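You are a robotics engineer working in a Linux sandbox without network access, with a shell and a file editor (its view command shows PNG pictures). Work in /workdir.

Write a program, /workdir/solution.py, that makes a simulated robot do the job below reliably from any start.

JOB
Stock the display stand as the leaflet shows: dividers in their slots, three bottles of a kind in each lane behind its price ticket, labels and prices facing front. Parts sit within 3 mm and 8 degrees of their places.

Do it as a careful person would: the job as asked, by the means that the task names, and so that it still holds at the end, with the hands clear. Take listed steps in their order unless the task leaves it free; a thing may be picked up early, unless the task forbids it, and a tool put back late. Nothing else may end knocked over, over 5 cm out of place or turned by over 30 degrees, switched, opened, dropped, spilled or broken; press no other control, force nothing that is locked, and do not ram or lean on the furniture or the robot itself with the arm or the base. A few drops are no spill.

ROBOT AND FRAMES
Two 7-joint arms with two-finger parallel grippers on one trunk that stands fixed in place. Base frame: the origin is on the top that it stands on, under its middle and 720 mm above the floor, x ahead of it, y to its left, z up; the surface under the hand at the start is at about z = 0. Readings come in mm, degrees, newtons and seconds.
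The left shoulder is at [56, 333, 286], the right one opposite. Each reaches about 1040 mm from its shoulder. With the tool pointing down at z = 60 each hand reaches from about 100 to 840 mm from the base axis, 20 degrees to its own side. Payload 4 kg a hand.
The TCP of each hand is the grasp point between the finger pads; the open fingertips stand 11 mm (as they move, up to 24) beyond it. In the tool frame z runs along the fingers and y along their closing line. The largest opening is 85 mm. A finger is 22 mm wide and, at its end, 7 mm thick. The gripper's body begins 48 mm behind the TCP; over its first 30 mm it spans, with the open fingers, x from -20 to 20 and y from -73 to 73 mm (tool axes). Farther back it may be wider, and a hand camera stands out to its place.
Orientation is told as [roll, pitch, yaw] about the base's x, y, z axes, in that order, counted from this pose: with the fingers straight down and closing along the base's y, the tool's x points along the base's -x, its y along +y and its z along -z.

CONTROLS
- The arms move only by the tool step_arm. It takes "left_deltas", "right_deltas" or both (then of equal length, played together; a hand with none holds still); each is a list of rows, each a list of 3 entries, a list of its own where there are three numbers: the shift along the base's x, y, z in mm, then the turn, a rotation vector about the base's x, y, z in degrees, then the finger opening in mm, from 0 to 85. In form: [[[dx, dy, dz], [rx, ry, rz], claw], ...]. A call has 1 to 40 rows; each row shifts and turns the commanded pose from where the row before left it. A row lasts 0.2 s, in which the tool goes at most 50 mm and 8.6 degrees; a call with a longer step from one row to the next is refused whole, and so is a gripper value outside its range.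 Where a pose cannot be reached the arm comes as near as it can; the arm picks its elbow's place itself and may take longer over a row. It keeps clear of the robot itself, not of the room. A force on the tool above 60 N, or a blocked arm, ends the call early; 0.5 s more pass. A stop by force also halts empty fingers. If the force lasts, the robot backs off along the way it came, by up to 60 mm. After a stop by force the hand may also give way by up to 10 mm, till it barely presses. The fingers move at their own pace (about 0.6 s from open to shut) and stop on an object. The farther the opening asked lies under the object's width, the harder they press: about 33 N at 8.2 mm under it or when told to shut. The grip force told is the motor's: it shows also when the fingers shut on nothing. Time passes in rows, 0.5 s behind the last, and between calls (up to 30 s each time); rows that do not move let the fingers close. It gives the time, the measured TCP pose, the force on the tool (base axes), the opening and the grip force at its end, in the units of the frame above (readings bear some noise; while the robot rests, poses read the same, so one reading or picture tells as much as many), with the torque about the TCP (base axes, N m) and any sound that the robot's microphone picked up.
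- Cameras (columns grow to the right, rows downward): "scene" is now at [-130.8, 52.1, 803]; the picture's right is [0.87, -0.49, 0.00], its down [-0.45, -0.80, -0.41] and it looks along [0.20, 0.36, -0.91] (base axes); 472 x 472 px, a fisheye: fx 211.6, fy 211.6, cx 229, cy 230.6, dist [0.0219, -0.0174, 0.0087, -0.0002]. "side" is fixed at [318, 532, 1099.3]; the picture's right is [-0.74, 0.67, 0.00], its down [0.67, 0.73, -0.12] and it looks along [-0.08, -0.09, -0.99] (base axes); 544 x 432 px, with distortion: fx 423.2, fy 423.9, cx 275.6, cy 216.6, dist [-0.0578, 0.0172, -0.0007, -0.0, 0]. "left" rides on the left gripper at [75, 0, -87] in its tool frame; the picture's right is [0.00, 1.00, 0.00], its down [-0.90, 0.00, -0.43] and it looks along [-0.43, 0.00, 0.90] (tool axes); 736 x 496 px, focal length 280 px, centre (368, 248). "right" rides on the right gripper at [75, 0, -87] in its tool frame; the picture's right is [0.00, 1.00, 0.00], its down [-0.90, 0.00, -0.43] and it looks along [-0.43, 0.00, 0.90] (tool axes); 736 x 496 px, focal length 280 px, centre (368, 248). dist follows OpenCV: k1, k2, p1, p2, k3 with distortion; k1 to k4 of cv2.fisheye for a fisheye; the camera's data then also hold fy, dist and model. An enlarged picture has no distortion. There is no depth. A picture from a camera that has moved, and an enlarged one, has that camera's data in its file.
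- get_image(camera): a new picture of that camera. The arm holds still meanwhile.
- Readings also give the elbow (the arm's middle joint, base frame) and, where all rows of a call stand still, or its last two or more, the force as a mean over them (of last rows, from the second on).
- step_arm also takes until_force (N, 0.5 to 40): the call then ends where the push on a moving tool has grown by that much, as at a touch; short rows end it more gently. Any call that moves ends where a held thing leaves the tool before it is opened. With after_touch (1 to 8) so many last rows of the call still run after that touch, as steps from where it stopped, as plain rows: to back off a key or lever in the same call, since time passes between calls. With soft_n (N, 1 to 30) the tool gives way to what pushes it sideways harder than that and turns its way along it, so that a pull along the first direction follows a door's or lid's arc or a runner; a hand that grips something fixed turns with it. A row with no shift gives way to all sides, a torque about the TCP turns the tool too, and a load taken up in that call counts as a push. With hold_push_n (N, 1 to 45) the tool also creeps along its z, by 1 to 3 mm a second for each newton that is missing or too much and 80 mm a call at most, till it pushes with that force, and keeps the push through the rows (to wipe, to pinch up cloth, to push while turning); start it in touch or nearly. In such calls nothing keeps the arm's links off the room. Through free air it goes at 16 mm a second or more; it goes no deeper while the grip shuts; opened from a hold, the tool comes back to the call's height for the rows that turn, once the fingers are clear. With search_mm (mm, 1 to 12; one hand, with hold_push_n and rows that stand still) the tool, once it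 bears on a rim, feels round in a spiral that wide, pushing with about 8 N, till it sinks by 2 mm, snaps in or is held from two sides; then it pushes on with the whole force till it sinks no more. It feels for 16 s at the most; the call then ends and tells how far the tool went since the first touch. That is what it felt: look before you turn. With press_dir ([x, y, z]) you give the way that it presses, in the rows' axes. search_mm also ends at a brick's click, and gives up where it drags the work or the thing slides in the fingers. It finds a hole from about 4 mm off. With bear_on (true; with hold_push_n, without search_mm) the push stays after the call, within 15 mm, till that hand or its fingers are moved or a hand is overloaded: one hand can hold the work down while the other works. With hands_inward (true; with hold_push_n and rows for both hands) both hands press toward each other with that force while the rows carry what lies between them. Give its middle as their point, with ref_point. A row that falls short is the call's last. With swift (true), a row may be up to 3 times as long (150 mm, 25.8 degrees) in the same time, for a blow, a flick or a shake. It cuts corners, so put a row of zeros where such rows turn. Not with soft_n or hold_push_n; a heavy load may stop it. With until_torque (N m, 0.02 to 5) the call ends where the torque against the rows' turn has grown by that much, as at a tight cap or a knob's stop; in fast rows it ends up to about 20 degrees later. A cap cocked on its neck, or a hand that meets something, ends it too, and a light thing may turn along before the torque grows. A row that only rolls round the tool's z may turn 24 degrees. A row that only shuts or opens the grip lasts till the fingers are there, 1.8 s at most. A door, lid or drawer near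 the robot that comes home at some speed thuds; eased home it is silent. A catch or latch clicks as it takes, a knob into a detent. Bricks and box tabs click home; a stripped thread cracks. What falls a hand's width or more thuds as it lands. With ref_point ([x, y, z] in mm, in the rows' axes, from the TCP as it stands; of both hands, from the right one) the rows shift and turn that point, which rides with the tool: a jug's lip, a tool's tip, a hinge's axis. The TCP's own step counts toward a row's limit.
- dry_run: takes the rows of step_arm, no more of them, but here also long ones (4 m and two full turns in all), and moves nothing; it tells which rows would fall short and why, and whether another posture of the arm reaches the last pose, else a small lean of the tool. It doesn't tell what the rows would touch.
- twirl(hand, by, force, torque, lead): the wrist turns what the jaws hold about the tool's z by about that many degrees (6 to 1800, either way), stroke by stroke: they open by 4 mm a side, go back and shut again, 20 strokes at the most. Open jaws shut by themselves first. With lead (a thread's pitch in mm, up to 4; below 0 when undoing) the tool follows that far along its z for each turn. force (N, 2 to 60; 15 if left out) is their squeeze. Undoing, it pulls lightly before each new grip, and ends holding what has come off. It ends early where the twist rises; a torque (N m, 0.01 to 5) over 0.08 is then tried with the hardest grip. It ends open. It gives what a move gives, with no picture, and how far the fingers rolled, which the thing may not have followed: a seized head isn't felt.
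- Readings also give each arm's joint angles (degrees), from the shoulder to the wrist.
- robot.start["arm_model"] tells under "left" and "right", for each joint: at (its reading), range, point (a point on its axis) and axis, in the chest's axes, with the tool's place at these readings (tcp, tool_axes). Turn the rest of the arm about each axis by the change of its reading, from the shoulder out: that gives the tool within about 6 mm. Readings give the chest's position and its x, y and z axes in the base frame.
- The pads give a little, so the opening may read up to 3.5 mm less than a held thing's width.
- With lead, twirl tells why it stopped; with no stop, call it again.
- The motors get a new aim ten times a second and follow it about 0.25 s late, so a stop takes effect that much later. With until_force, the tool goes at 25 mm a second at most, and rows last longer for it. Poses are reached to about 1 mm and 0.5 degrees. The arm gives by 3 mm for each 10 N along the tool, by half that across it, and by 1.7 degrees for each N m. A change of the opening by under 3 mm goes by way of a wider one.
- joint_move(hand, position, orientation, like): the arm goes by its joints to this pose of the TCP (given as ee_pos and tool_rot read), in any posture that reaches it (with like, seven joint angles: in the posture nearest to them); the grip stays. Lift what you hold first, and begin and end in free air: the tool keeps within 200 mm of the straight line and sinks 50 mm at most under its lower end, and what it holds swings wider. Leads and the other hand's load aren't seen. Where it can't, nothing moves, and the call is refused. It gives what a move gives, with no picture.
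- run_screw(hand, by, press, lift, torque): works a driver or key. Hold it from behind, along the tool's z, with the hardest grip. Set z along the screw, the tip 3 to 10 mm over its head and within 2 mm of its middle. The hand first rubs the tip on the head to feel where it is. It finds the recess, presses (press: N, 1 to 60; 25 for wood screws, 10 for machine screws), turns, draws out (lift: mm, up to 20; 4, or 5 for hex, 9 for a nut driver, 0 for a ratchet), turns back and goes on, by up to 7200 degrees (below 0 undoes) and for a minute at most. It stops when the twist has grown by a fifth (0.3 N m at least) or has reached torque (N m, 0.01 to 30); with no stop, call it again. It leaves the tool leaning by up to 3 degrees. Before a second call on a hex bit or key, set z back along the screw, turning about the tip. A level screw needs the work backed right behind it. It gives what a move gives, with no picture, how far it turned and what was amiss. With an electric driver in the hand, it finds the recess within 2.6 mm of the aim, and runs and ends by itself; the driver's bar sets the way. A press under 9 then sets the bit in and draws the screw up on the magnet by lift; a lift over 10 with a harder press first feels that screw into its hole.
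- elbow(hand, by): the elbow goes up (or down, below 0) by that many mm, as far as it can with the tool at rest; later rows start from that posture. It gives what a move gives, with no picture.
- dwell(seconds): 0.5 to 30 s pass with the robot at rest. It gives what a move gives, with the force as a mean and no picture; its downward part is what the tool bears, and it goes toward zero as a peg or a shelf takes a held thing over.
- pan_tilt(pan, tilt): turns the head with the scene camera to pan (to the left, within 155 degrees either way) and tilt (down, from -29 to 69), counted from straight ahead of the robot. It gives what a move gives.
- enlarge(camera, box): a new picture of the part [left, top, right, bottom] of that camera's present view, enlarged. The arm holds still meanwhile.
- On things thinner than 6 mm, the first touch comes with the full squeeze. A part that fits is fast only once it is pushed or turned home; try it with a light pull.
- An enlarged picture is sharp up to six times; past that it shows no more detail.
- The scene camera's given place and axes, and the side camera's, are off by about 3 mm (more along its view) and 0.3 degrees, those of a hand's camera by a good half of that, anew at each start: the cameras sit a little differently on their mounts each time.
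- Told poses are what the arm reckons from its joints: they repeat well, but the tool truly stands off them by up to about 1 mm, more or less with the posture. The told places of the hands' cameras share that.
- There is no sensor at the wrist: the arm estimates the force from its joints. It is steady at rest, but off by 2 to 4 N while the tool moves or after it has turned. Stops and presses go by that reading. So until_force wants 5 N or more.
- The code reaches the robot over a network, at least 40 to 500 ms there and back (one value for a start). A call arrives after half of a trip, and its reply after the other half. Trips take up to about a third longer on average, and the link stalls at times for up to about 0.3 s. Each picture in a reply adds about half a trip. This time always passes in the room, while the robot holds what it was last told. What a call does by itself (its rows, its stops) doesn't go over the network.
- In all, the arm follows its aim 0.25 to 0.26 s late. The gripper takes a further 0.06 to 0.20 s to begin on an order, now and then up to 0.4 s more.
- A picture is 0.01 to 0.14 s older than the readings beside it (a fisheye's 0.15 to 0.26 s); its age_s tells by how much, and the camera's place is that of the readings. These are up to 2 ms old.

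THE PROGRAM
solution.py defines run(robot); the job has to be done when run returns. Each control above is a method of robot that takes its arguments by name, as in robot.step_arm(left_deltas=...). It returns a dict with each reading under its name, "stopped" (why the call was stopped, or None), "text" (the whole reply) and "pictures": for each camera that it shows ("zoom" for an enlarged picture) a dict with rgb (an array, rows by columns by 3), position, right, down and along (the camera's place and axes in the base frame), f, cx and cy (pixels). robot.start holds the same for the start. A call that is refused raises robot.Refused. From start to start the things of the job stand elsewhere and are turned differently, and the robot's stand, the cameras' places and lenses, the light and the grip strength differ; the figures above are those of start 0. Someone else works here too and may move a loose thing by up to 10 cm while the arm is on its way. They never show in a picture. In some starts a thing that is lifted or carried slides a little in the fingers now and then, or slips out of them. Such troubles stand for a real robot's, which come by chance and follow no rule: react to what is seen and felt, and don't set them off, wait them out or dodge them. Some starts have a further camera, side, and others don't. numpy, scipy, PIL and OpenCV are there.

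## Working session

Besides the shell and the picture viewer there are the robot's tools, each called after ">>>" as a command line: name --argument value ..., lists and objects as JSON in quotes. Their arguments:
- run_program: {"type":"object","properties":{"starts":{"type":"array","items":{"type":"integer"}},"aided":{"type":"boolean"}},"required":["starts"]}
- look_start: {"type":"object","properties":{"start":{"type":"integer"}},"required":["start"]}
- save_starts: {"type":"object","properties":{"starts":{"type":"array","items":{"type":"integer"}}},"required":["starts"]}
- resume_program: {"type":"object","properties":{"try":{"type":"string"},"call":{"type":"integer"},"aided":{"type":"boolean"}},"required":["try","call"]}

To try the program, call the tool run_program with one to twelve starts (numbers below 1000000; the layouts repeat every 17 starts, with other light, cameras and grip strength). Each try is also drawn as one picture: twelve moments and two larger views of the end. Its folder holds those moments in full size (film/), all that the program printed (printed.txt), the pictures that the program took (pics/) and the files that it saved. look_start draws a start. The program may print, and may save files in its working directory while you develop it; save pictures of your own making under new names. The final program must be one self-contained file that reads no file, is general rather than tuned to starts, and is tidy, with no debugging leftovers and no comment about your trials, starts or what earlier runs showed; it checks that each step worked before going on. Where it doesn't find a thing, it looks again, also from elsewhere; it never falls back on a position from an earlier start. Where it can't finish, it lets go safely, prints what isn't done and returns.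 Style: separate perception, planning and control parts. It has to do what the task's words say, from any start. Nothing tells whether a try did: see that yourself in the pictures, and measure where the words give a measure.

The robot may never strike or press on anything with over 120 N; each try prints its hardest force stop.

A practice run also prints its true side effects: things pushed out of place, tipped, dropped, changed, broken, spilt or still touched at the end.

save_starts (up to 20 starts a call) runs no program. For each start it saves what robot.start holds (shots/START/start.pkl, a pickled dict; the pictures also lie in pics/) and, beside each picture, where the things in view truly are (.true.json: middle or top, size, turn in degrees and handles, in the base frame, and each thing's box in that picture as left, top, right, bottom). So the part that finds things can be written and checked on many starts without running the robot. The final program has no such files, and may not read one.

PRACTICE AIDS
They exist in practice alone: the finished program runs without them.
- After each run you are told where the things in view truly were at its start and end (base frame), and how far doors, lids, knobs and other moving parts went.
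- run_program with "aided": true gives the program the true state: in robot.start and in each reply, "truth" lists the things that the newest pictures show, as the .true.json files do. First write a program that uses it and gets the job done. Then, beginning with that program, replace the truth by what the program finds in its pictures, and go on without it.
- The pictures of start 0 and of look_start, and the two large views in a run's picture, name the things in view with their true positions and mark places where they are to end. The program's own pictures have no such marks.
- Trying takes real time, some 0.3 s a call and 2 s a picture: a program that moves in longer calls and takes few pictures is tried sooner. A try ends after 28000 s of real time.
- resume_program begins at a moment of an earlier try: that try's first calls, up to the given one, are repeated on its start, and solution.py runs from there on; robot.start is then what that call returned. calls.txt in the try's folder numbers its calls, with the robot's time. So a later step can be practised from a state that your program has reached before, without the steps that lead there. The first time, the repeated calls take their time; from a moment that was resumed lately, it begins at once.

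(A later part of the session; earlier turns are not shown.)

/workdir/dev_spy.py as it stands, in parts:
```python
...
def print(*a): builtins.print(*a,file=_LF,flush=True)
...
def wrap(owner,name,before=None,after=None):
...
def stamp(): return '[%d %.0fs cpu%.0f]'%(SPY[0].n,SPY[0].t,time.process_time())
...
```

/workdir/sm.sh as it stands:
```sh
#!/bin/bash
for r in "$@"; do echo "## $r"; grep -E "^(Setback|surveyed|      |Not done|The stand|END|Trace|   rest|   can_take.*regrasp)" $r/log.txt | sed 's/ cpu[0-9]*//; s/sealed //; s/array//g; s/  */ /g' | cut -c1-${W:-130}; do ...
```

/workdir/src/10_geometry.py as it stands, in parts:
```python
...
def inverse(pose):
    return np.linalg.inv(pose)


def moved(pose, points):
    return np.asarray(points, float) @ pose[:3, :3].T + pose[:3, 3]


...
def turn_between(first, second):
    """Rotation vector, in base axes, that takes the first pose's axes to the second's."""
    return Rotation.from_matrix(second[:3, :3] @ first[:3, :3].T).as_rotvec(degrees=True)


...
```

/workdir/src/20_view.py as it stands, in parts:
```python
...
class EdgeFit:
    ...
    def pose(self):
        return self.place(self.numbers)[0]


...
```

```bash
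cd /workdir && cat dev_spy.py && ls runs | tail -20
```

```text
import pickle,builtins,time,sys,traceback
_LF=open('log.txt','w')
def print(*a): builtins.print(*a,file=_LF,flush=True)
CALLS=[]; SPY=[]; LIMIT=2800
class Spy:
    def __init__(s,robot): s.r=robot; s.start=robot.start; s.Refused=robot.Refused; s.truth=robot.start.get('truth'); s.n=0; s.t=0; SPY.append(s)
    def __getattr__(s,k):
        def f(**kw):
            try: r=getattr(s.r,k)(**kw)
            except s.Refused as e: print('   ! refused',k,str(e)[:200]); raise
            if s.t>LIMIT: raise SystemError('too long')
            s.n+=1; s.t=r.get('time_s',s.t)
            if r.get('truth') is not None: s.truth=r['truth']
            CALLS.append((k,kw,{a:b for a,b in r.items() if a!='pictures'}))
            if k in('step_arm','joint_move'):
                ex=[l for l in r['text'].split('\n') if l.split(':')[0] not in s.start and 'allow a turn' not in l and 'mean force' not in l]
                if ex or r['stopped']: print('   !',s.n,[e[:130] for e in ex])
            if k=='joint_move': print('   jm',s.n,kw['hand'],r[kw['hand']+'_joint angles'])
            if k=='dry_run' and 'every row is in reach' not in r['text']: print('   dry',s.n,r['text'][:230].replace('\n',' '))
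            return r
        return f
def true_parts(truth):
    out=[];stand=None
    for t in truth:
        pr=next((p for p in PRODUCTS if p.name in t['name']),None)
        T=upright(*t['centre'][:2],t['foot_top_z'][0],t['yaw'])
        if 'stand' in t['name']: stand=T
        elif 'divider' in t['name']: out.append(Part(DIVIDER,None,T@turn(Z*90)))
        elif 'ticket' in t['name']: out.append(Part(TICKET,None,T))
        elif pr: out.append(Part(pr.bottle,pr,T))
    return stand,out
LOG=[]
_look=Arm.look
def look(self,points=None):
    tag='/'.join(f.name for f in traceback.extract_stack()[:-1] if f.name in('survey','_calibrate','inspect','examine','take','insert','_check_load','set_down','hand_over'))
    sc=JOB[0].scene if JOB else None
    P=lambda p:(p.name,p.pose.copy())
    v=_look(self,points); LOG.append(dict(tag=tag,n=self.robot.n,side=self.side,tool=v.tool,opening=v.opening,mount=self.calibration.mount,white=self.calibration.white,truth=self.robot.truth,
        stand=sc and sc.stand,parts=sc and [P(p) for p in sc.parts],load=self.load and (self.load.part.name,self.load.pose))); return v
Arm.look=look
JOB=[]; FITS=[]
def wrap(owner,name,before=None,after=None):
    g=globals(); f=g[name] if owner is None else getattr(owner,name)
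    def w(*a,**k):
        b=before(*a,**k) if before else None
        r=f(*a,**k)
        if after: after(r,b,*a,**k)
        return r
    if owner is None: g[name]=w
    else: setattr(owner,name,w)
def terr(part):
    T=[t for t in SPY[0].truth or [] if part.name.split()[-1] in t['name']]
    if not T: return ''
    t=min(T,key=lambda t:np.linalg.norm(t['centre']-part.middle))
    return 'terr %s yaw %.0f tilt %.0f/%.0f'%((part.middle-t['centre']).round(1),wrapped(heading(part.pose[:3,0])-t['yaw'],90 if part.shape is DIVIDER else 360),part.tilt,t['tilt'])
def stamp(): return '[%d %.0fs cpu%.0f]'%(SPY[0].n,SPY[0].t,time.process_time())
def gname(g,shape): return 'g%d w%.0f/%.0f lean%.0f'%(grasps_of(shape).index(g),g.width,g.opening,angle_between(g.pose[:3,2],-Z))
def sc_state(sc): return ' '.join('%.1f/%.0f'%sc.occupant(p).miss(sc.on_stand(p)) if sc.occupant(p) else '-' for p in sc.places)
def true_state(sc):
    if not SPY[0].truth: return ''
    S,P=true_parts(SPY[0].truth)
    if S is None: return ''
    return ' '.join('%.1f/%.0f'%m if m[0]<20 else '-' for m in (min([q.miss(p.at(S@p.pose)) for q in P if q.shape is p.shape]+[(99,0)]) for p in sc.places))
wrap(EdgeFit,'refine',None,lambda r,b,*a,**k:FITS.append((r.support,r.count,r.numbers)))
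wrap(Job,'run',lambda s:JOB.append(s))
wrap(Job,'fill',lambda s,p:print('==',stamp(),p.name,s.scene.places.index(p)))
wrap(Job,'_read_survey',lambda *a:print('survey',stamp()),lambda r,b,s,v:print('surveyed',stamp(),r,*([] if not s.scene else ['\n      %s %s %s'%(p.name,p.middle.round(),terr(p)) for p in s.scene.parts if p.tilt>3]),*['\n      TRUE %s %s tilt %s'%(t['name'],t['centre'],t['tilt']) for t in SPY[0].truth or [] if t['tilt']>4]))
wrap(None,'find_mount',None,lambda r,b,*a:print('mount',moved(r[0],CAMERA)-CAMERA,turn_between(np.eye(4),r[0]),round(r[1],2)))
wrap(Hands,'can_take',None,lambda r,b,s,arm,part,g,goal:print('   can_take',r,arm.side,part.name,part.middle.round(),gname(g,part.shape),'direct' if goal is not None else 'regrasp','twist',arm.twist))
wrap(None,'find_slide',None,lambda r,b,p,v:print('   slide',r[::2],FITS[-1][2][1::2].round(1),'sup %.2f'%FITS[-1][0],terr(p.at(p.pose@shift(*r)))))
wrap(None,'measure',lambda p,*a:p.middle,lambda r,b,p,v,*a:any(f.name in('examine','take') or f.name=='inspect' and not r for f in traceback.extract_stack()) and print('   measure',r>0,p.name,len(v),(p.middle-b).round(1),'sup %.2f'%FITS[-1][0],terr(p)))
wrap(None,'read_label',None,lambda r,b,*a:any(f.name in('examine','insert','inspect_label') for f in traceback.extract_stack()) and print('   label %.1f %.0f'%r))
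wrap(None,'see_held_bottle',None,lambda r,b,p,v,o:print('   in hand',FITS[-1][2][:3].round(1),'sup %.2f'%FITS[-1][0],'w',v.opening,terr(p.at(r))))
wrap(None,'see_released_bottle',None,lambda r,b,p,v,o:print('   off centre %.1f sup %.2f'%(gap(r,p.pose),FITS[-1][0]),(r-p.pose)[:3,3]@v.tool[:3,:3]))
wrap(Hands,'adjust',lambda s,a,p:print('   adjust',stamp(),moved(inverse(s.scene.stand@p),(a.pose@a.load.pose)[:3,3])))
wrap(Scene,'measure_stand',None,lambda r,b,*a:print('   stand',FITS[-1][2].round(1),'sup %.2f n%.0f'%FITS[-1][:2]))
wrap(Scene,'inspect',None,lambda r,b,s,v:print('INSPECT',stamp(),r,sc_state(s),'\n   true',true_state(s)))
wrap(Hands,'_release',lambda s,arm,pose:print('   release',stamp(),moved(inverse(pose),(arm.pose@arm.load.pose)[:3,3]),CALLS[-1][2].get(arm.side+'_contact_force')))
wrap(Planner,'handover',None,lambda r,b,s,g,p:print('   handover',stamp(),g.side,r and (gname(r[0],g.load.part.shape),r[1][:3,3].round())))
wrap(Planner,'resting_pose',None,lambda r,b,s,a:print('   rest',stamp(),r is not None and (r[:3,3].round(),r[:3,2])))
Job.MOST_SETBACKS=8; Job.MOST_SETBACKS_IN_A_ROW=4
def run(robot):
    np.set_printoptions(suppress=True,precision=2,linewidth=200)
    try: Job(Spy(robot)).run(); print('END',stamp())
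    except Exception: print(traceback.format_exc()); raise
    finally: pickle.dump(LOG,open('log.pkl','wb')); pickle.dump(CALLS,open('calls.pkl','wb'))
025_start205
025_start206
025_start207
025_start209
026_start208
026_start218
026_start222
026_start225
026_start232
026_start236
026_start243
026_start255
027_start206
027_start207
027_start210
027_start211
027_start212
027_start214
027_start217
027_start237
```

```bash
cd /workdir && cat src/50_job.py
```

```text
# ======================================================================================
# The job
# ======================================================================================

class Job:
    """Works through the leaflet. After a setback it puts down what it holds, looks at everything again and goes on."""

    # (bearing toward the arm's own side, distance from its base, spin of the tool)
    STATIONS = ((40, 300, -120), (35, 480, 0), (40, 300, 0), (40, 300, 120),
                (-40, 300, 120), (-40, 300, 0), (-35, 480, 0), (-40, 300, -120))
    FURTHER_STATIONS = ((-45, 520, -70), (-10, 560, -140), (0, 400, 60), (20, 560, 140), (70, 520, 70), (85, 350, -60))
    ALL_ROUND = ((-120, 16), (0, 16), (120, 16))
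    SIDES_AND_FRONT = ((-115, 28), (115, 28), (0, 42))
    STAGE_ENDS = (4, 7, 10, 13, 16)
    TOLERANCE = 2.9
    MOST_SETBACKS, MOST_SETBACKS_IN_A_ROW = 40, 12

    def __init__(self, robot):
        self.robot = robot
        self.arms = [Arm(robot, "left"), Arm(robot, "right")]
        self.planner = Planner(self.arms)
        self.hands = Hands(self.planner)
        self.calibrated = set()

    @property
    def scene(self):
        return self.planner.scene

    def stocked(self):
        return [place for place in self.scene.places if self.scene.occupant(place)] if self.scene else []

    def run(self):
        progress = [0]
        while not self._try(self.free_hands, self.survey, self.stock):
            progress.append(max(progress[-1], len(self.stocked())))
            if len(progress) > self.MOST_SETBACKS or progress.count(progress[-1]) > self.MOST_SETBACKS_IN_A_ROW:
                break
        self._try(self.free_hands)
        for arm in self.arms:
            self._try(functools.partial(self.hands.park, arm))
        self.report()

    def _try(self, *steps):
        try:
            for step in steps:
                step()
        except (Setback, self.robot.Refused) as trouble:
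            print(f"Setback: {trouble}")
            return False
        return True

    def free_hands(self):
        """Puts a held part back, or on the table; at worst it is lowered till it touches, and let go."""
        for arm in self.arms:
            if arm.load:
                self._try(functools.partial(self.hands.park, self.planner.other(arm)))
                self._try(functools.partial(self.hands.set_down, arm, arm.load.origin))
            if arm.load:
                arm.creep(shift(z=-arm.pose[2, 3]) @ arm.pose)
            if arm.claw == 0:
                self.hands.let_go(arm, arm.opening + 12)
            self.hands.rise(arm)

    def survey(self):
        """Finds the stand and all the parts, from further stations too if something is missing."""
        views = {arm: [] for arm in self.arms}
        for stations in (self.STATIONS, self.FURTHER_STATIONS):
            for arm in sorted(self.arms, key=lambda arm: arm is not self.hands.active):
                views[arm] += [self.hands.look_from(arm, arm.reach.station(bearing * arm.outward, radius, Hands.RING_HEIGHT, spin))
                               for bearing, radius, spin in stations]
            lacking = self._read_survey(views)
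            if not lacking:
                return
        raise Setback(f"not found: {', '.join(lacking)}")

    def _read_survey(self, views):
        """Brings the scene up to date from each arm's views; returns the names of what isn't found."""
        for arm in self.arms:
            if arm not in self.calibrated:
                arm.calibration.white = guess_white(views[arm])
            for view in views[arm]:
                view.calibrate(arm.calibration)
        every_view, stocked = sum(views.values(), []), self.stocked()
        stand = find_stand(every_view, self.scene and self.scene.stand, stocked)
        if stand is None:
            return ["the stand"]
        if self.scene is None:
            products = read_lanes(every_view, stand)
            if products is None:
                return ["the lanes' headers"]
            self.planner.scene = Scene(stand, products)
        self.scene.move_stand(stand)
        for arm in sorted(set(self.arms) - self.calibrated, key=lambda arm: arm is not self.hands.active):
            self._calibrate(arm, views[arm])
        if stocked:
            every_view += self.inspect()[1]
        self.scene.survey(every_view)
        return sorted({place.name for place in self.scene.places if self.scene.missing(place)})

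    def _calibrate(self, arm, views):
        close_views = self.hands.look_at_stand(arm, self.ALL_ROUND)
        mount, disagreement = find_mount(close_views, self.scene.stand)
        if disagreement > 2.5:
            raise Setback(f"the {arm.side} camera's views of the stand disagree")
        arm.calibration.mount, arm.calibration.white = mount, find_white(close_views, self.scene.stand)
        self.calibrated.add(arm)
        for view in views:
            view.calibrate(arm.calibration)

    def inspect(self):
        """Measures what is in the stand and reads the foremost labels; returns whether all is there, and the views."""
        arm = self.hands.active
        views = self.hands.look_at_stand(arm, self.SIDES_AND_FRONT)
        complete = self.scene.inspect(views)
        for bottle in self.scene.foremost_bottles():
            self.scene.inspect_label(bottle, arm.look(moved(bottle.pose, bottle.shape.core)))
        return complete, views

    def stock(self):
        """Takes the leaflet's steps in order; each is inspected, and put right, before the next."""
        places = self.scene.places
        for first, end in zip((0, *self.STAGE_ENDS), self.STAGE_ENDS):
            for slack in (1.8, 2.0, 2.3, 2.6, self.TOLERANCE):
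                current = [] if any(map(self.scene.occupant, places[end:])) else places[first:end]
                wrong = [place for place in places[:end]
                         if not self.scene.is_filled(place, slack if place in current else max(slack, 2.5))]
                for place in wrong:
                    self.fill(place)
                if wrong and not self.inspect()[0]:
                    raise Setback("the stand does not look as it should")
            if not all(self.scene.is_filled(place, self.TOLERANCE) for place in places[:end]):
                raise Setback("a part will not stay in its place")

    def fill(self, place):
        if place.is_bottle and self.scene.is_filled(place, 6) and self.touch_up(place):
            return
        for _ in range(8):
            if self.deliver(self.fetch(place), place):
                return
        raise Setback(f"no {place.name} could be brought to its place")

    def touch_up(self, place):
        """Puts right a bottle that is only slightly off its place; False if it has to be taken out for that."""
        choice = self._confirmed_choice([self.scene.occupant(place)], place)
        if choice is None or choice[3] is None:
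            return self.scene.is_filled(place, self.TOLERANCE)
        self.hands.adjust(*choice[:3], self.scene.stand @ place.pose)
        return True

    def _confirmed_choice(self, parts, place):
        """The planner's best choice that the robot confirms to be in reach, or None."""
        for _ in range(30):
            choice = self.planner.choose(parts, place, self.hands.active)
            if choice is None:
                break
            arm, part, grasp, pose = choice
            self.hands.call(arm, part.pose @ grasp.pose)
            if self.hands.can_take(arm, part, grasp, None if pose is None else self.scene.stand @ pose):
                return choice
        return None

    def _choose(self, parts, place):
        """The (arm, part, grasp) for one of some parts or, if no hand gets at them, for a neighbour that is in the way."""
        for group in [parts] + [[neighbour] for neighbour in self.scene.neighbours(parts)]:
            choice = self._confirmed_choice(group, place)
            if choice:
                return choice[:3]
        raise Setback(f"no {place.name} is in reach")

    def fetch(self, place):
        """Picks up a part that belongs in a place, or is in its way; returns the arm that holds it."""
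        arm, part, grasp = self._choose(self.scene.candidates(place), place)
        for _ in range(4):
            examined, expected = (arm, part), part.pose
            views = self.hands.examine(arm, part, part.pose @ grasp.pose)
            if not part.stands or np.linalg.norm(turn_between(part.pose, expected)) > 12:
                arm, part, grasp = self._choose([part], place)
            if (arm, part) == examined:
                break
        self.hands.take(arm, part, grasp, views)
        self.hands.lift(arm)
        return arm

    def deliver(self, arm, place):
        """Sets the held part into its place, and tells whether it did; a bottle may have to be regrasped first."""
        for _ in range(6):
            load = arm.load
            costs, poses = self.planner.placings(arm, load.part, place)
            index = grasps_of(load.part.shape).index(load.grasp)
            if costs[index] < np.inf:
                tool = self.scene.stand @ poses[index] @ inverse(load.pose)
                if arm.can_follow(*self.planner.route(arm, tool, load)):
                    self.hands.insert(arm, poses[index])
                    return True
                self.planner.shun(arm, tool)
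            if load.part.is_bottle or not load.part.is_like(place):
                self.hands.set_down(arm)
                return False
            arm = self.hands.hand_over(arm, place)
        raise Setback(f"the {place.name} cannot be brought to its place")

    def report(self):
        if self.scene is None:
            print("Not done: the stand was not found.")
            return
        left = [place.name for place in self.scene.places if not self.scene.is_filled(place, 3.0)]
        print(f"Not done: {', '.join(left)}." if left else "The stand is stocked.")


def run(robot):
    Job(robot).run()
```

```bash
cd /workdir && cat src/42_hands.py
```

```text
class Hands:
    """The steps that the two arms can take. One arm works while the other waits at its side."""

    RING_RADIUS, RING_HEIGHT = 420.0, 380.0
    # The height at which a part enters its place, and for each try: how far to the right and to the
    # back it is aimed, and how far above the floor it may stop and still be let go.
    INSERTIONS = {DIVIDER: (22, [(0, 0.8, 2.5), (0, 1.8, 2.5), (1.2, 1.5, 6), (-1.2, 1.5, 6), (0, 2.8, 6.5), (0, 0, 11)]),
                  TICKET: (13, [(0, 0, 3.5), (0, 0, 6.5), (1.5, 0.8, 6.5), (-1.5, -0.8, 6.5), (1.5, -0.8, 6.5), (-1.5, 0.8, 6.5)]),
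                  BottleShape: (22, [(0, 0, 4), (0, 0, 4), (0, 1.5, 6), (0, -1.5, 8)])}

    def __init__(self, planner):
        self.planner, self.active = planner, None

    @property
    def scene(self):
        return self.planner.scene

    def travel(self, arm, goal, down=True):
        """Goes to a goal or to a pose straight above it; it feels its way wherever it sinks among things."""
        up, across, _ = self.planner.route(arm, goal, arm.load)
        trouble = arm.follow(up, across)
        if not trouble and down and gap(across[-1], goal) > 1 and arm.creep(goal) > 4:
            trouble = "something is in the way"
        if trouble:
            self.planner.shun(arm, goal)
            raise Setback(f"the {arm.side} arm stopped: {trouble}")

    def rise(self, arm):
        """Brings an empty hand up from among the things; where the robot's body is in its way, it goes forward first."""
        for detour in ((0, 0, 0), (50, 0, 15), (0, 0, 80), (80, 0, 0)):
            if arm.pose[2, 3] > self.RING_HEIGHT - 70:
                break
            start = shift(*detour) @ arm.pose
            above = arm.reach.station(arm.reach.bearing(start), self.RING_RADIUS, self.RING_HEIGHT, np.clip(arm.last_joint, -150, 150))
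            arm.follow([start], *self.planner.route(arm, above, None, start)[:2])
        if arm.pose[2, 3] < 250:
            raise Setback(f"the {arm.side} arm cannot rise")

    def _swing_round(self, arm, bearing, spin):
        self.rise(arm)
        arm.reposture(arm.reach.station(bearing, self.RING_RADIUS, self.RING_HEIGHT, spin))

    def park(self, arm):
        if abs(arm.reach.bearing(arm.pose) - 90 * arm.outward) > 5 or arm.pose[2, 3] < self.RING_HEIGHT - 10:
            self._swing_round(arm, 90 * arm.outward, np.clip(arm.last_joint, -90, 90))

    def face(self, arm, tool):
        """Brings an arm into a fresh posture near a pose, if it is far from it or has wound itself up."""
        bearing = arm.outward * np.clip(arm.outward * arm.reach.bearing(tool), -50, 90)
        if abs(bearing - arm.reach.bearing(arm.pose)) > 80 or arm.twist > 55:
            self._swing_round(arm, bearing, np.clip(arm.reach.spin(tool), -150, 150))

    def call(self, arm, tool):
        """Makes an arm the working one, about to go to a pose."""
        self.park(self.planner.other(arm))
        self.face(arm, tool)
        self.active = arm

    def look_from(self, arm, station):
        self.call(arm, station)
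        arm.claw = WIDE_OPEN
        self.travel(arm, station)
        return arm.look()

    def look_at(self, arm, shape, pose, lines, distance, near):
        """An enlarged view of a thing from one of some directions."""
        arm.claw = WIDE_OPEN
        for _ in range(8):
            for tool in self.planner.viewpoints(arm, moved(pose, shape.extent), lines, distance, near)[:1]:
                if arm.can_follow(*self.planner.route(arm, tool, None)):
                    self.travel(arm, tool)
                    return arm.look(moved(pose, shape.corners))
                self.planner.shun(arm, tool)
        raise Setback(f"the {arm.side} arm finds no place to look from")

    def look_at_stand(self, arm, directions):
        """Views of the stand from (azimuth, tilt) directions, where azimuth 0 is its front."""
        stand = self.scene.stand
        over = arm.reach.station(heading(stand[:3, 3] - arm.reach.shoulder), self.RING_RADIUS, self.RING_HEIGHT, 0)
        self.call(arm, over)
        return [self.look_at(arm, STAND, stand, [towards(heading(-stand[:3, 1]) + azimuth, tilt)], 310,
                             over @ turn(Z * arm.last_joint)) for azimuth, tilt in directions]

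    def examine(self, arm, part, near):
        """Measures a part and reads its label, from as many sides as that takes; returns the views."""
        views, lines, others = [], self.planner.sight_lines(arm, part), self.planner.things(arm, part)
        placed = part.clarity > CLEAR and part not in self.scene.loose()
        while len(lines) and len(views) < 3:
            views.append(self.look_at(arm, part.shape, part.pose, lines, 270, near))
            if not measure(part, views, others, 10):
                self.scene.refuted.append(part.at(part.pose))
                raise Setback(f"the {part.name} is not where it was")
            labelled = part.is_bottle and part.tilt < 20
            if labelled and not placed:
                find_front(part, views, others)
            if (part.clarity > CLEAR or not labelled) and (part.stands or len(views) > 1):
                break
            lines = lines[angle_between(lines, views[-1].eye - part.middle) > 35]
        return views

    def _approach(self, arm, tool):
        """Where a hand begins to move straight in on a grasp; farther out if the other hand offers the part."""
        return tool @ shift(z=-HOVER * (2 if self.planner.other(arm).load else 1))

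    def can_take(self, arm, part, grasp, goal):
        """Whether the robot confirms the way to a grasp and, if a goal is given, on to there."""
        tool = part.pose @ grasp.pose
        legs = [*self.planner.route(arm, self._approach(arm, tool), None), [tool]]
        arm.claw = grasp.opening + 6.0
        possible = arm.can_follow(*legs)
        if possible and goal is not None:
            start, tool = tool, goal @ grasp.pose
            possible = arm.can_follow(*legs, *self.planner.route(arm, tool, Load(part, grasp, inverse(grasp.pose)), start))
        if not possible:
            self.planner.shun(arm, tool)
        return possible

    def take(self, arm, part, grasp, views):
        """Measures a part once more from right above it, and grips it."""
        others = self.planner.things(arm, part)
        room = clearance([part.pose @ grasp.pose], grasp.points, others + self.planner.body + [TABLE])[0]
        arm.claw = float(min(grasp.opening + 2 * np.clip(room - 4, 0, 7), WIDE_OPEN))
        self.travel(arm, self._approach(arm, part.pose @ grasp.pose))
        if self.planner.other(arm).load:
            arm.creep(part.pose @ grasp.pose @ shift(z=-HOVER))
        if not measure(part, [arm.look()] + ([] if part.is_bottle and part.stands else views), others, 6):
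            raise Setback(f"the {part.name} is not where it was")
        tool = self.scene.centred_in_lane(part.pose @ grasp.pose) if grasp.wedge else part.pose @ grasp.pose
        arm.move([tool @ shift(z=-30)])
        short = arm.creep(tool)
        if short < 3.5:
            arm.grip(0)
        if short >= 3.5 or not arm.holds(grasp.width):
            self.planner.shun(arm, tool)
            self.let_go(arm, max(arm.opening + 6, grasp.opening))
            raise Setback(f"the {arm.side} hand did not get hold of the {part.name}")
        self.scene.parts.remove(part)
        origin = part.pose if part.stands and not self.scene.over_stand(part.middle) else None
        arm.load = Load(part, grasp, between_pads(inverse(arm.pose) @ tool) @ inverse(grasp.pose), origin)

    def lift(self, arm):
        arm.move([shift(z=25) @ arm.pose], stride=8)

    def _check_load(self, arm):
        """Brings the held part's pose in the hand up to date; returns a whole view."""
        load, view = arm.load, arm.look()
        if load.grasp.final and load.part.is_bottle:
            load.pose = inverse(arm.pose) @ see_held_bottle(load.part.at(arm.pose @ load.pose), view, self.scene.solids())
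        elif load.grasp.final:
            plate, corners = load.part.at(arm.pose @ load.gripped), load.part.shape.corners
            near_end = moved(plate.pose, corners[corners[:, 0] * load.gripped[0, 0] > 0])
            load.pose = inverse(arm.pose) @ see_held_plate(plate, arm.look(near_end))
        return view

    def let_go(self, arm, opening):
        arm.load = None
        arm.ease_open(opening)
        arm.follow([arm.pose @ shift(z=-HOVER)], stride=12)

    def _release(self, arm, pose):
        load, arm.load = arm.load, None
        part = load.part.at(pose)
        self.scene.parts.append(part)
        if part.is_bottle and part.stands:
            self._true_up(arm, load, part)
        self.let_go(arm, load.grasp.opening)

    def _true_up(self, arm, load, bottle):
        """Opens the hand and looks at the bottle. If that has gone aside, it is gripped again and shifted back."""
        for limit in (1.5, 1.8, 2.2) if self.scene.over_stand(bottle.middle) else (3.0, 3.0):
            arm.ease_open(load.grasp.opening)
            seen = see_released_bottle(bottle, arm.look(), self.scene.solids(bottle))
            if gap(seen, bottle.pose) < limit:
                break
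            arm.grip(0)
            if not arm.holds(load.grasp.width):
                break
            in_hand = between_pads(inverse(arm.pose) @ seen @ inverse(load.pose)) @ load.pose
            self._shuffle(arm, bottle.pose @ inverse(in_hand))

    @staticmethod
    def _shuffle(arm, tool):
        """Moves a held bottle a little, barely lifting it."""
        arm.move([shift(z=1.5) @ tool], stride=1.5)
        arm.creep(shift(z=-0.3) @ tool, stride=1.0)

    def adjust(self, arm, bottle, grasp, goal):
        """Shifts and turns a standing bottle by as much as it was seen to be off a nearby pose."""
        correction = inverse(bottle.pose) @ goal
        self.take(arm, bottle, grasp, [])
        self._shuffle(arm, bottle.pose @ correction @ inverse(arm.load.pose))
        self._release(arm, bottle.pose @ correction)

    def insert(self, arm, pose):
        """Sets the held part into the stand, at a pose in the stand's frame."""
        load = arm.load
        entry, tries = self.INSERTIONS.get(load.part.shape, self.INSERTIONS[BottleShape])

        def aim(height, right=0.0, back=0.0):
            return self.scene.stand @ shift(right, back, height) @ pose @ inverse(load.pose)

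        def freest(height, backs, enough):
            return backs[roomiest([aim(height, back=back) for back in backs], load.points, self.scene.solids(), enough)]

        def check():
            view = self._check_load(arm)
            if not self.scene.measure_stand(view, load.part.at(arm.pose @ load.pose).solids):
                raise Setback("the stand is not where it was")

        self.travel(arm, aim(entry + 32), down=False)
        check()
        above = aim(entry + 12, back=freest(entry + 12, (0, -2, 2, -4, 4), 4.5))
        arm.move([raised(above, arm.pose[2, 3])])
        arm.creep(above)
        yielding = freest(8, (0, -0.5, 0.5, -1, 1), 1.2) if load.part.is_bottle else 0
        for right, back, allowance in tries:
            check()
            arm.creep(aim(entry + 3, right, back + yielding))
            arm.creep(aim(-0.7, right, back + yielding), stride=2)
            if arm.pose[2, 3] - aim(0)[2, 3] < allowance:
                return self._release(arm, self.scene.stand @ shift(y=yielding) @ pose)
            arm.move([shift(z=12) @ arm.pose], stride=8)
        self.planner.shun(arm, aim(0))
        raise Setback(f"the {load.part.name} does not go into its place")

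    def set_down(self, arm, pose=None):
        """Puts the held part down at a pose, or else on a bare spot of the table."""
        self._check_load(arm)
        for _ in range(10):
            pose = self.planner.resting_pose(arm) if pose is None else pose
            if pose is None:
                break
            tool = pose @ inverse(arm.load.pose)
            if arm.can_follow(*self.planner.route(arm, tool, arm.load)):
                self.travel(arm, shift(z=25) @ tool)
                arm.creep(shift(z=-2) @ tool, stride=2)
                return self._release(arm, pose)
            self.planner.shun(arm, tool)
            pose = None
        raise Setback(f"there is no spot for the {arm.load.part.name}")

    def hand_over(self, giver, place):
        """Passes the held plate to the other hand, and returns that one's arm."""
        taker, part, meeting = self.planner.other(giver), giver.load.part, self.planner.handover(giver, place)
        if meeting is None:
            raise Setback(f"there is no way to pass the {part.name} on")
        grasp, pose = meeting
        self.travel(giver, pose @ inverse(giver.load.pose))
        part.pose = giver.pose @ giver.load.pose
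        self.scene.parts.append(part)
        self._swing_round(taker, 20 * taker.outward, np.clip(taker.reach.spin(pose @ grasp.pose), -150, 150))
        views = self.examine(taker, part, pose @ grasp.pose)
        giver.load.gripped = giver.load.pose = inverse(giver.pose) @ part.pose
        if not self.can_take(taker, part, grasp, None):
            self.scene.parts.remove(part)
            self.park(taker)
            return giver
        self.take(taker, part, grasp, views)
        self.let_go(giver, giver.load.grasp.opening)
        giver.follow([giver.pose @ shift(z=-HOVER)])
        self.travel(giver, giver.reach.station(20 * giver.outward, self.RING_RADIUS, self.RING_HEIGHT, np.clip(giver.last_joint, -150, 150)))
        self.park(giver)
        self.active = taker
        return taker


def between_pads(offset):
    """What is left of a part's offset from its grasp once the pads have centred it."""
    return shift(offset[0, 3], 0, offset[2, 3]) @ turn(Y * turn_between(np.eye(4), offset)[1])
```

```bash
cd /workdir && python3 - <<'E'
s=open('dev_spy.py').read()
old=s[s.index("wrap(Hands,'adjust'"):s.index("wrap(Scene,'measure_stand'")]
s=s.replace(old,"wrap(Hands,'adjust',lambda s,a,b,g,goal:print('   adjust',stamp(),b.name,moved(inverse(goal),b.pose[:3,3]),turn_between(b.pose,goal)))\n")
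open('dev_spy.py','w').write(s)
E
./sm.sh runs/027_*; for d in runs/027_*; do echo $d; grep -A1 INSPECT $d/log.txt | tail -2; grep -c 'off centre' $d/log.txt; done
```

```text
## runs/027_start206
surveyed [61 122s] []
 can_take True right iron ticket [155. 32. 29.] g6 w2/14 lean0 regrasp twist 3.8
 can_take True left iron ticket [424. 58. 292.] g34 w2/14 lean120 regrasp twist 10.4
 can_take True right iron ticket [433. -62. 322.] g8 w2/14 lean20 regrasp twist 25.0
The stand is stocked.
END [589 878s]
## runs/027_start207
surveyed [59 113s] []
Setback: the iron ticket slipped out of the left hand
surveyed [240 426s] []
The stand is stocked.
END [609 1005s]
## runs/027_start210
surveyed [60 109s] []
Setback: the iron bottle slipped out of the left hand
surveyed [457 683s] []
The stand is stocked.
END [648 971s]
## runs/027_start211
surveyed [60 127s] []
The stand is stocked.
END [565 912s]
## runs/027_start212
surveyed [60 130s] []
 can_take True left iron ticket [ 187. -523. 29.] g22 w2/14 lean30 regrasp twist 3.6
 can_take True right iron ticket [400. 57. 283.] g26 w2/14 lean120 regrasp twist 22.2
 can_take True left iron ticket [369. 75. 251.] g19 w2/14 lean0 regrasp twist 35.2
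Setback: the lutein bottle is not where it was
surveyed [489 885s] []
 can_take True right iron ticket [204. -72. 35.] g38 w2/14 lean150 regrasp twist 1.1
 can_take True right iron ticket [204. -71. 34.] g38 w2/14 lean150 regrasp twist 11.8
Setback: the iron ticket is not where it was
 rest [576 1036s] False
Setback: there is no spot for the iron ticket
surveyed [632 1152s] [] 
 TRUE price ticket [369.0, 83.0, 1.0] tilt 90
Setback: no iron ticket is in reach
surveyed [680 1269s] [] 
 TRUE price ticket [369.0, 83.0, 1.0] tilt 90
Setback: no iron ticket is in reach
surveyed [729 1390s] [] 
 iron ticket [368. 85. 1.] terr [-0.7 1.9 0.1] yaw 1 tilt 90/90 
 TRUE price ticket [369.0, 83.0, 1.0] tilt 90
 can_take True left iron ticket [368. 85. 1.] g64 w60/78 lean70 regrasp twist 43.9
 can_take True left iron ticket [368. 84. 1.] g64 w60/78 lean70 regrasp twist 16.4
 can_take True right iron ticket [396. -32. 329.] g6 w2/14 lean0 regrasp twist 33.0
Traceback (most recent call last):
## runs/027_start214
surveyed [60 151s] []
Setback: the divider slipped out of the right hand
surveyed [151 358s] []
Setback: the divider does not go into its place
surveyed [290 630s] []
 can_take True left iron ticket [ 210. -509. 29.] g22 w2/14 lean30 regrasp twist 3.8
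 can_take True right iron ticket [399. 53. 281.] g26 w2/14 lean120 regrasp twist 53.1
 can_take True left iron ticket [369. 74. 253.] g19 w2/14 lean0 regrasp twist 34.9
 can_take True right lutein ticket [ 182. -335. 29.] g14 w2/14 lean50 regrasp twist 3.5
 can_take True left lutein ticket [421. 40. 315.] g43 w2/14 lean150 regrasp twist 32.3
 can_take True right lutein ticket [402. -43. 281.] g26 w2/14 lean120 regrasp twist 17.6
 can_take True left lutein ticket [326. 108. 280.] g19 w2/14 lean0 regrasp twist 27.9
The stand is stocked.
END [848 1700s]
## runs/027_start217
surveyed [58 132s] []
The stand is stocked.
END [565 1066s]
## runs/027_start237
surveyed [60 115s] []
 can_take False left iron ticket [ 142. -460. 29.] g21 w2/14 lean20 regrasp twist 2.8
 can_take True right iron ticket [ 142. -460. 29.] g16 w2/14 lean30 regrasp twist 1.6
 can_take True left iron ticket [345. -63. 334.] g34 w2/14 lean120 regrasp twist 38.2
Setback: the iron ticket slipped out of the left hand
surveyed [278 494s] [] 
 iron ticket [ 514. -298. 1.] terr [0.5 2. 0.1] yaw 0 tilt 90/90 
 TRUE price ticket [513.0, -300.0, 1.0] tilt 90
 can_take True right iron ticket [ 514. -298. 1.] g63 w60/78 lean90 regrasp twist 2.9
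 can_take True right iron ticket [ 516. -297. 1.] g63 w60/78 lean90 regrasp twist 0.3
 can_take True left iron ticket [337. -83. 335.] g19 w2/14 lean0 regrasp twist 47.0
 can_take True right fish oil ticket [ 155. -372. 29.] g14 w2/14 lean50 regrasp twist 0.3
 can_take True left fish oil ticket [368. -72. 286.] g43 w2/14 lean150 regrasp twist 57.0
 can_take True right fish oil ticket [353. 12. 301.] g26 w2/14 lean120 regrasp twist 36.9
 can_take True left fish oil ticket [336. 108. 310.] g19 w2/14 lean0 regrasp twist 18.6
Traceback (most recent call last):
runs/027_start206
INSPECT [584 871s cpu60] True 0.0/0 0.0/0 0.0/0 0.0/0 0.0/0 0.0/0 0.0/0 0.6/1 0.8/1 0.4/0 0.4/0 0.6/1 0.8/0 0.8/0 0.8/0 0.9/0 
   true 0.4/0 1.0/0 1.6/0 2.1/0 0.8/1 0.8/1 0.7/0 1.1/0 1.5/1 1.3/1 0.4/1 - 1.6/0 1.0/0 1.1/1 0.4/1
11
runs/027_start207
INSPECT [604 994s cpu79] True 0.0/0 0.0/0 0.0/0 0.0/0 0.0/0 0.0/0 0.0/0 0.6/0 1.0/2 0.9/0 0.8/1 0.5/2 1.2/0 0.8/0 1.5/0 1.0/0 
   true 0.3/0 1.1/0 0.9/0 1.7/0 1.3/0 0.3/0 0.8/0 0.0/0 - 1.2/0 1.1/1 0.5/2 1.1/0 1.3/1 2.1/1 1.9/0
10
runs/027_start210
INSPECT [643 961s cpu80] True 0.0/0 0.0/0 0.0/0 0.0/0 0.0/0 0.0/0 0.0/0 1.3/1 0.6/4 0.5/0 0.9/2 0.4/0 0.5/0 0.5/0 1.4/0 0.4/0 
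   true 1.2/0 0.7/0 0.5/0 0.2/1 0.6/0 0.4/1 1.1/0 1.6/1 - 0.8/0 1.2/1 0.7/0 0.2/1 0.6/1 1.2/1 0.6/0
11
runs/027_start211
INSPECT [560 903s cpu58] True 0.0/0 0.0/0 0.0/0 0.0/0 0.0/0 0.0/0 0.0/0 0.8/0 1.1/4 0.6/2 0.9/1 0.4/1 0.9/1 0.7/0 1.2/0 0.3/0 
   true 0.7/0 0.8/0 1.0/0 0.4/0 0.7/0 0.9/0 0.6/0 1.3/0 - 1.1/1 1.6/1 0.6/0 1.1/0 1.1/1 1.1/1 0.8/1
11
runs/027_start212
INSPECT [909 1699s cpu167] True 0.0/0 0.0/0 0.0/0 0.0/0 0.0/0 0.0/0 0.0/0 1.4/0 0.6/1 1.6/1 0.6/1 0.6/1 0.8/1 1.1/0 1.5/0 2.1/0 
   true 1.5/0 0.4/0 1.2/0 0.6/0 1.1/0 1.0/0 0.5/0 2.4/1 - 2.0/1 1.0/0 0.9/0 1.7/0 2.4/0 2.2/1 1.9/1
12
runs/027_start214
INSPECT [843 1682s cpu121] True 0.0/0 0.0/0 0.0/0 0.0/0 0.0/0 0.0/0 0.0/0 0.2/1 0.5/1 1.1/4 0.9/1 0.7/1 1.0/0 1.1/0 1.2/0 0.9/0 
   true 0.5/1 1.1/0 0.5/0 0.5/1 1.5/0 0.1/0 1.0/0 0.2/0 - 2.2/3 1.1/1 1.1/2 1.5/0 2.1/1 2.1/1 1.0/1
10
runs/027_start217
INSPECT [560 1052s cpu65] True 0.0/0 0.0/0 0.0/0 0.0/0 0.0/0 0.0/0 0.0/0 0.9/0 1.5/0 1.1/1 0.5/0 1.5/0 1.9/1 1.3/0 0.3/0 1.6/0 
   true 1.5/1 1.2/1 0.9/0 0.4/0 1.1/0 0.4/0 0.6/0 2.2/0 - 1.6/0 0.9/0 1.8/1 1.7/2 0.9/0 0.6/1 2.6/1
13
runs/027_start237
INSPECT [726 1233s cpu102] True 0.0/0 0.0/0 0.0/0 0.0/0 0.0/0 0.0/0 0.0/0 1.1/1 1.4/1 0.9/0 0.8/1 1.2/1 1.4/1 0.7/0 1.2/0 2.3/0 
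   true 0.8/0 0.7/0 0.7/0 1.1/0 1.4/0 1.1/0 0.5/0 1.5/1 - 1.3/0 1.1/0 1.0/1 2.2/1 0.8/1 1.1/3 2.4/0
9
```

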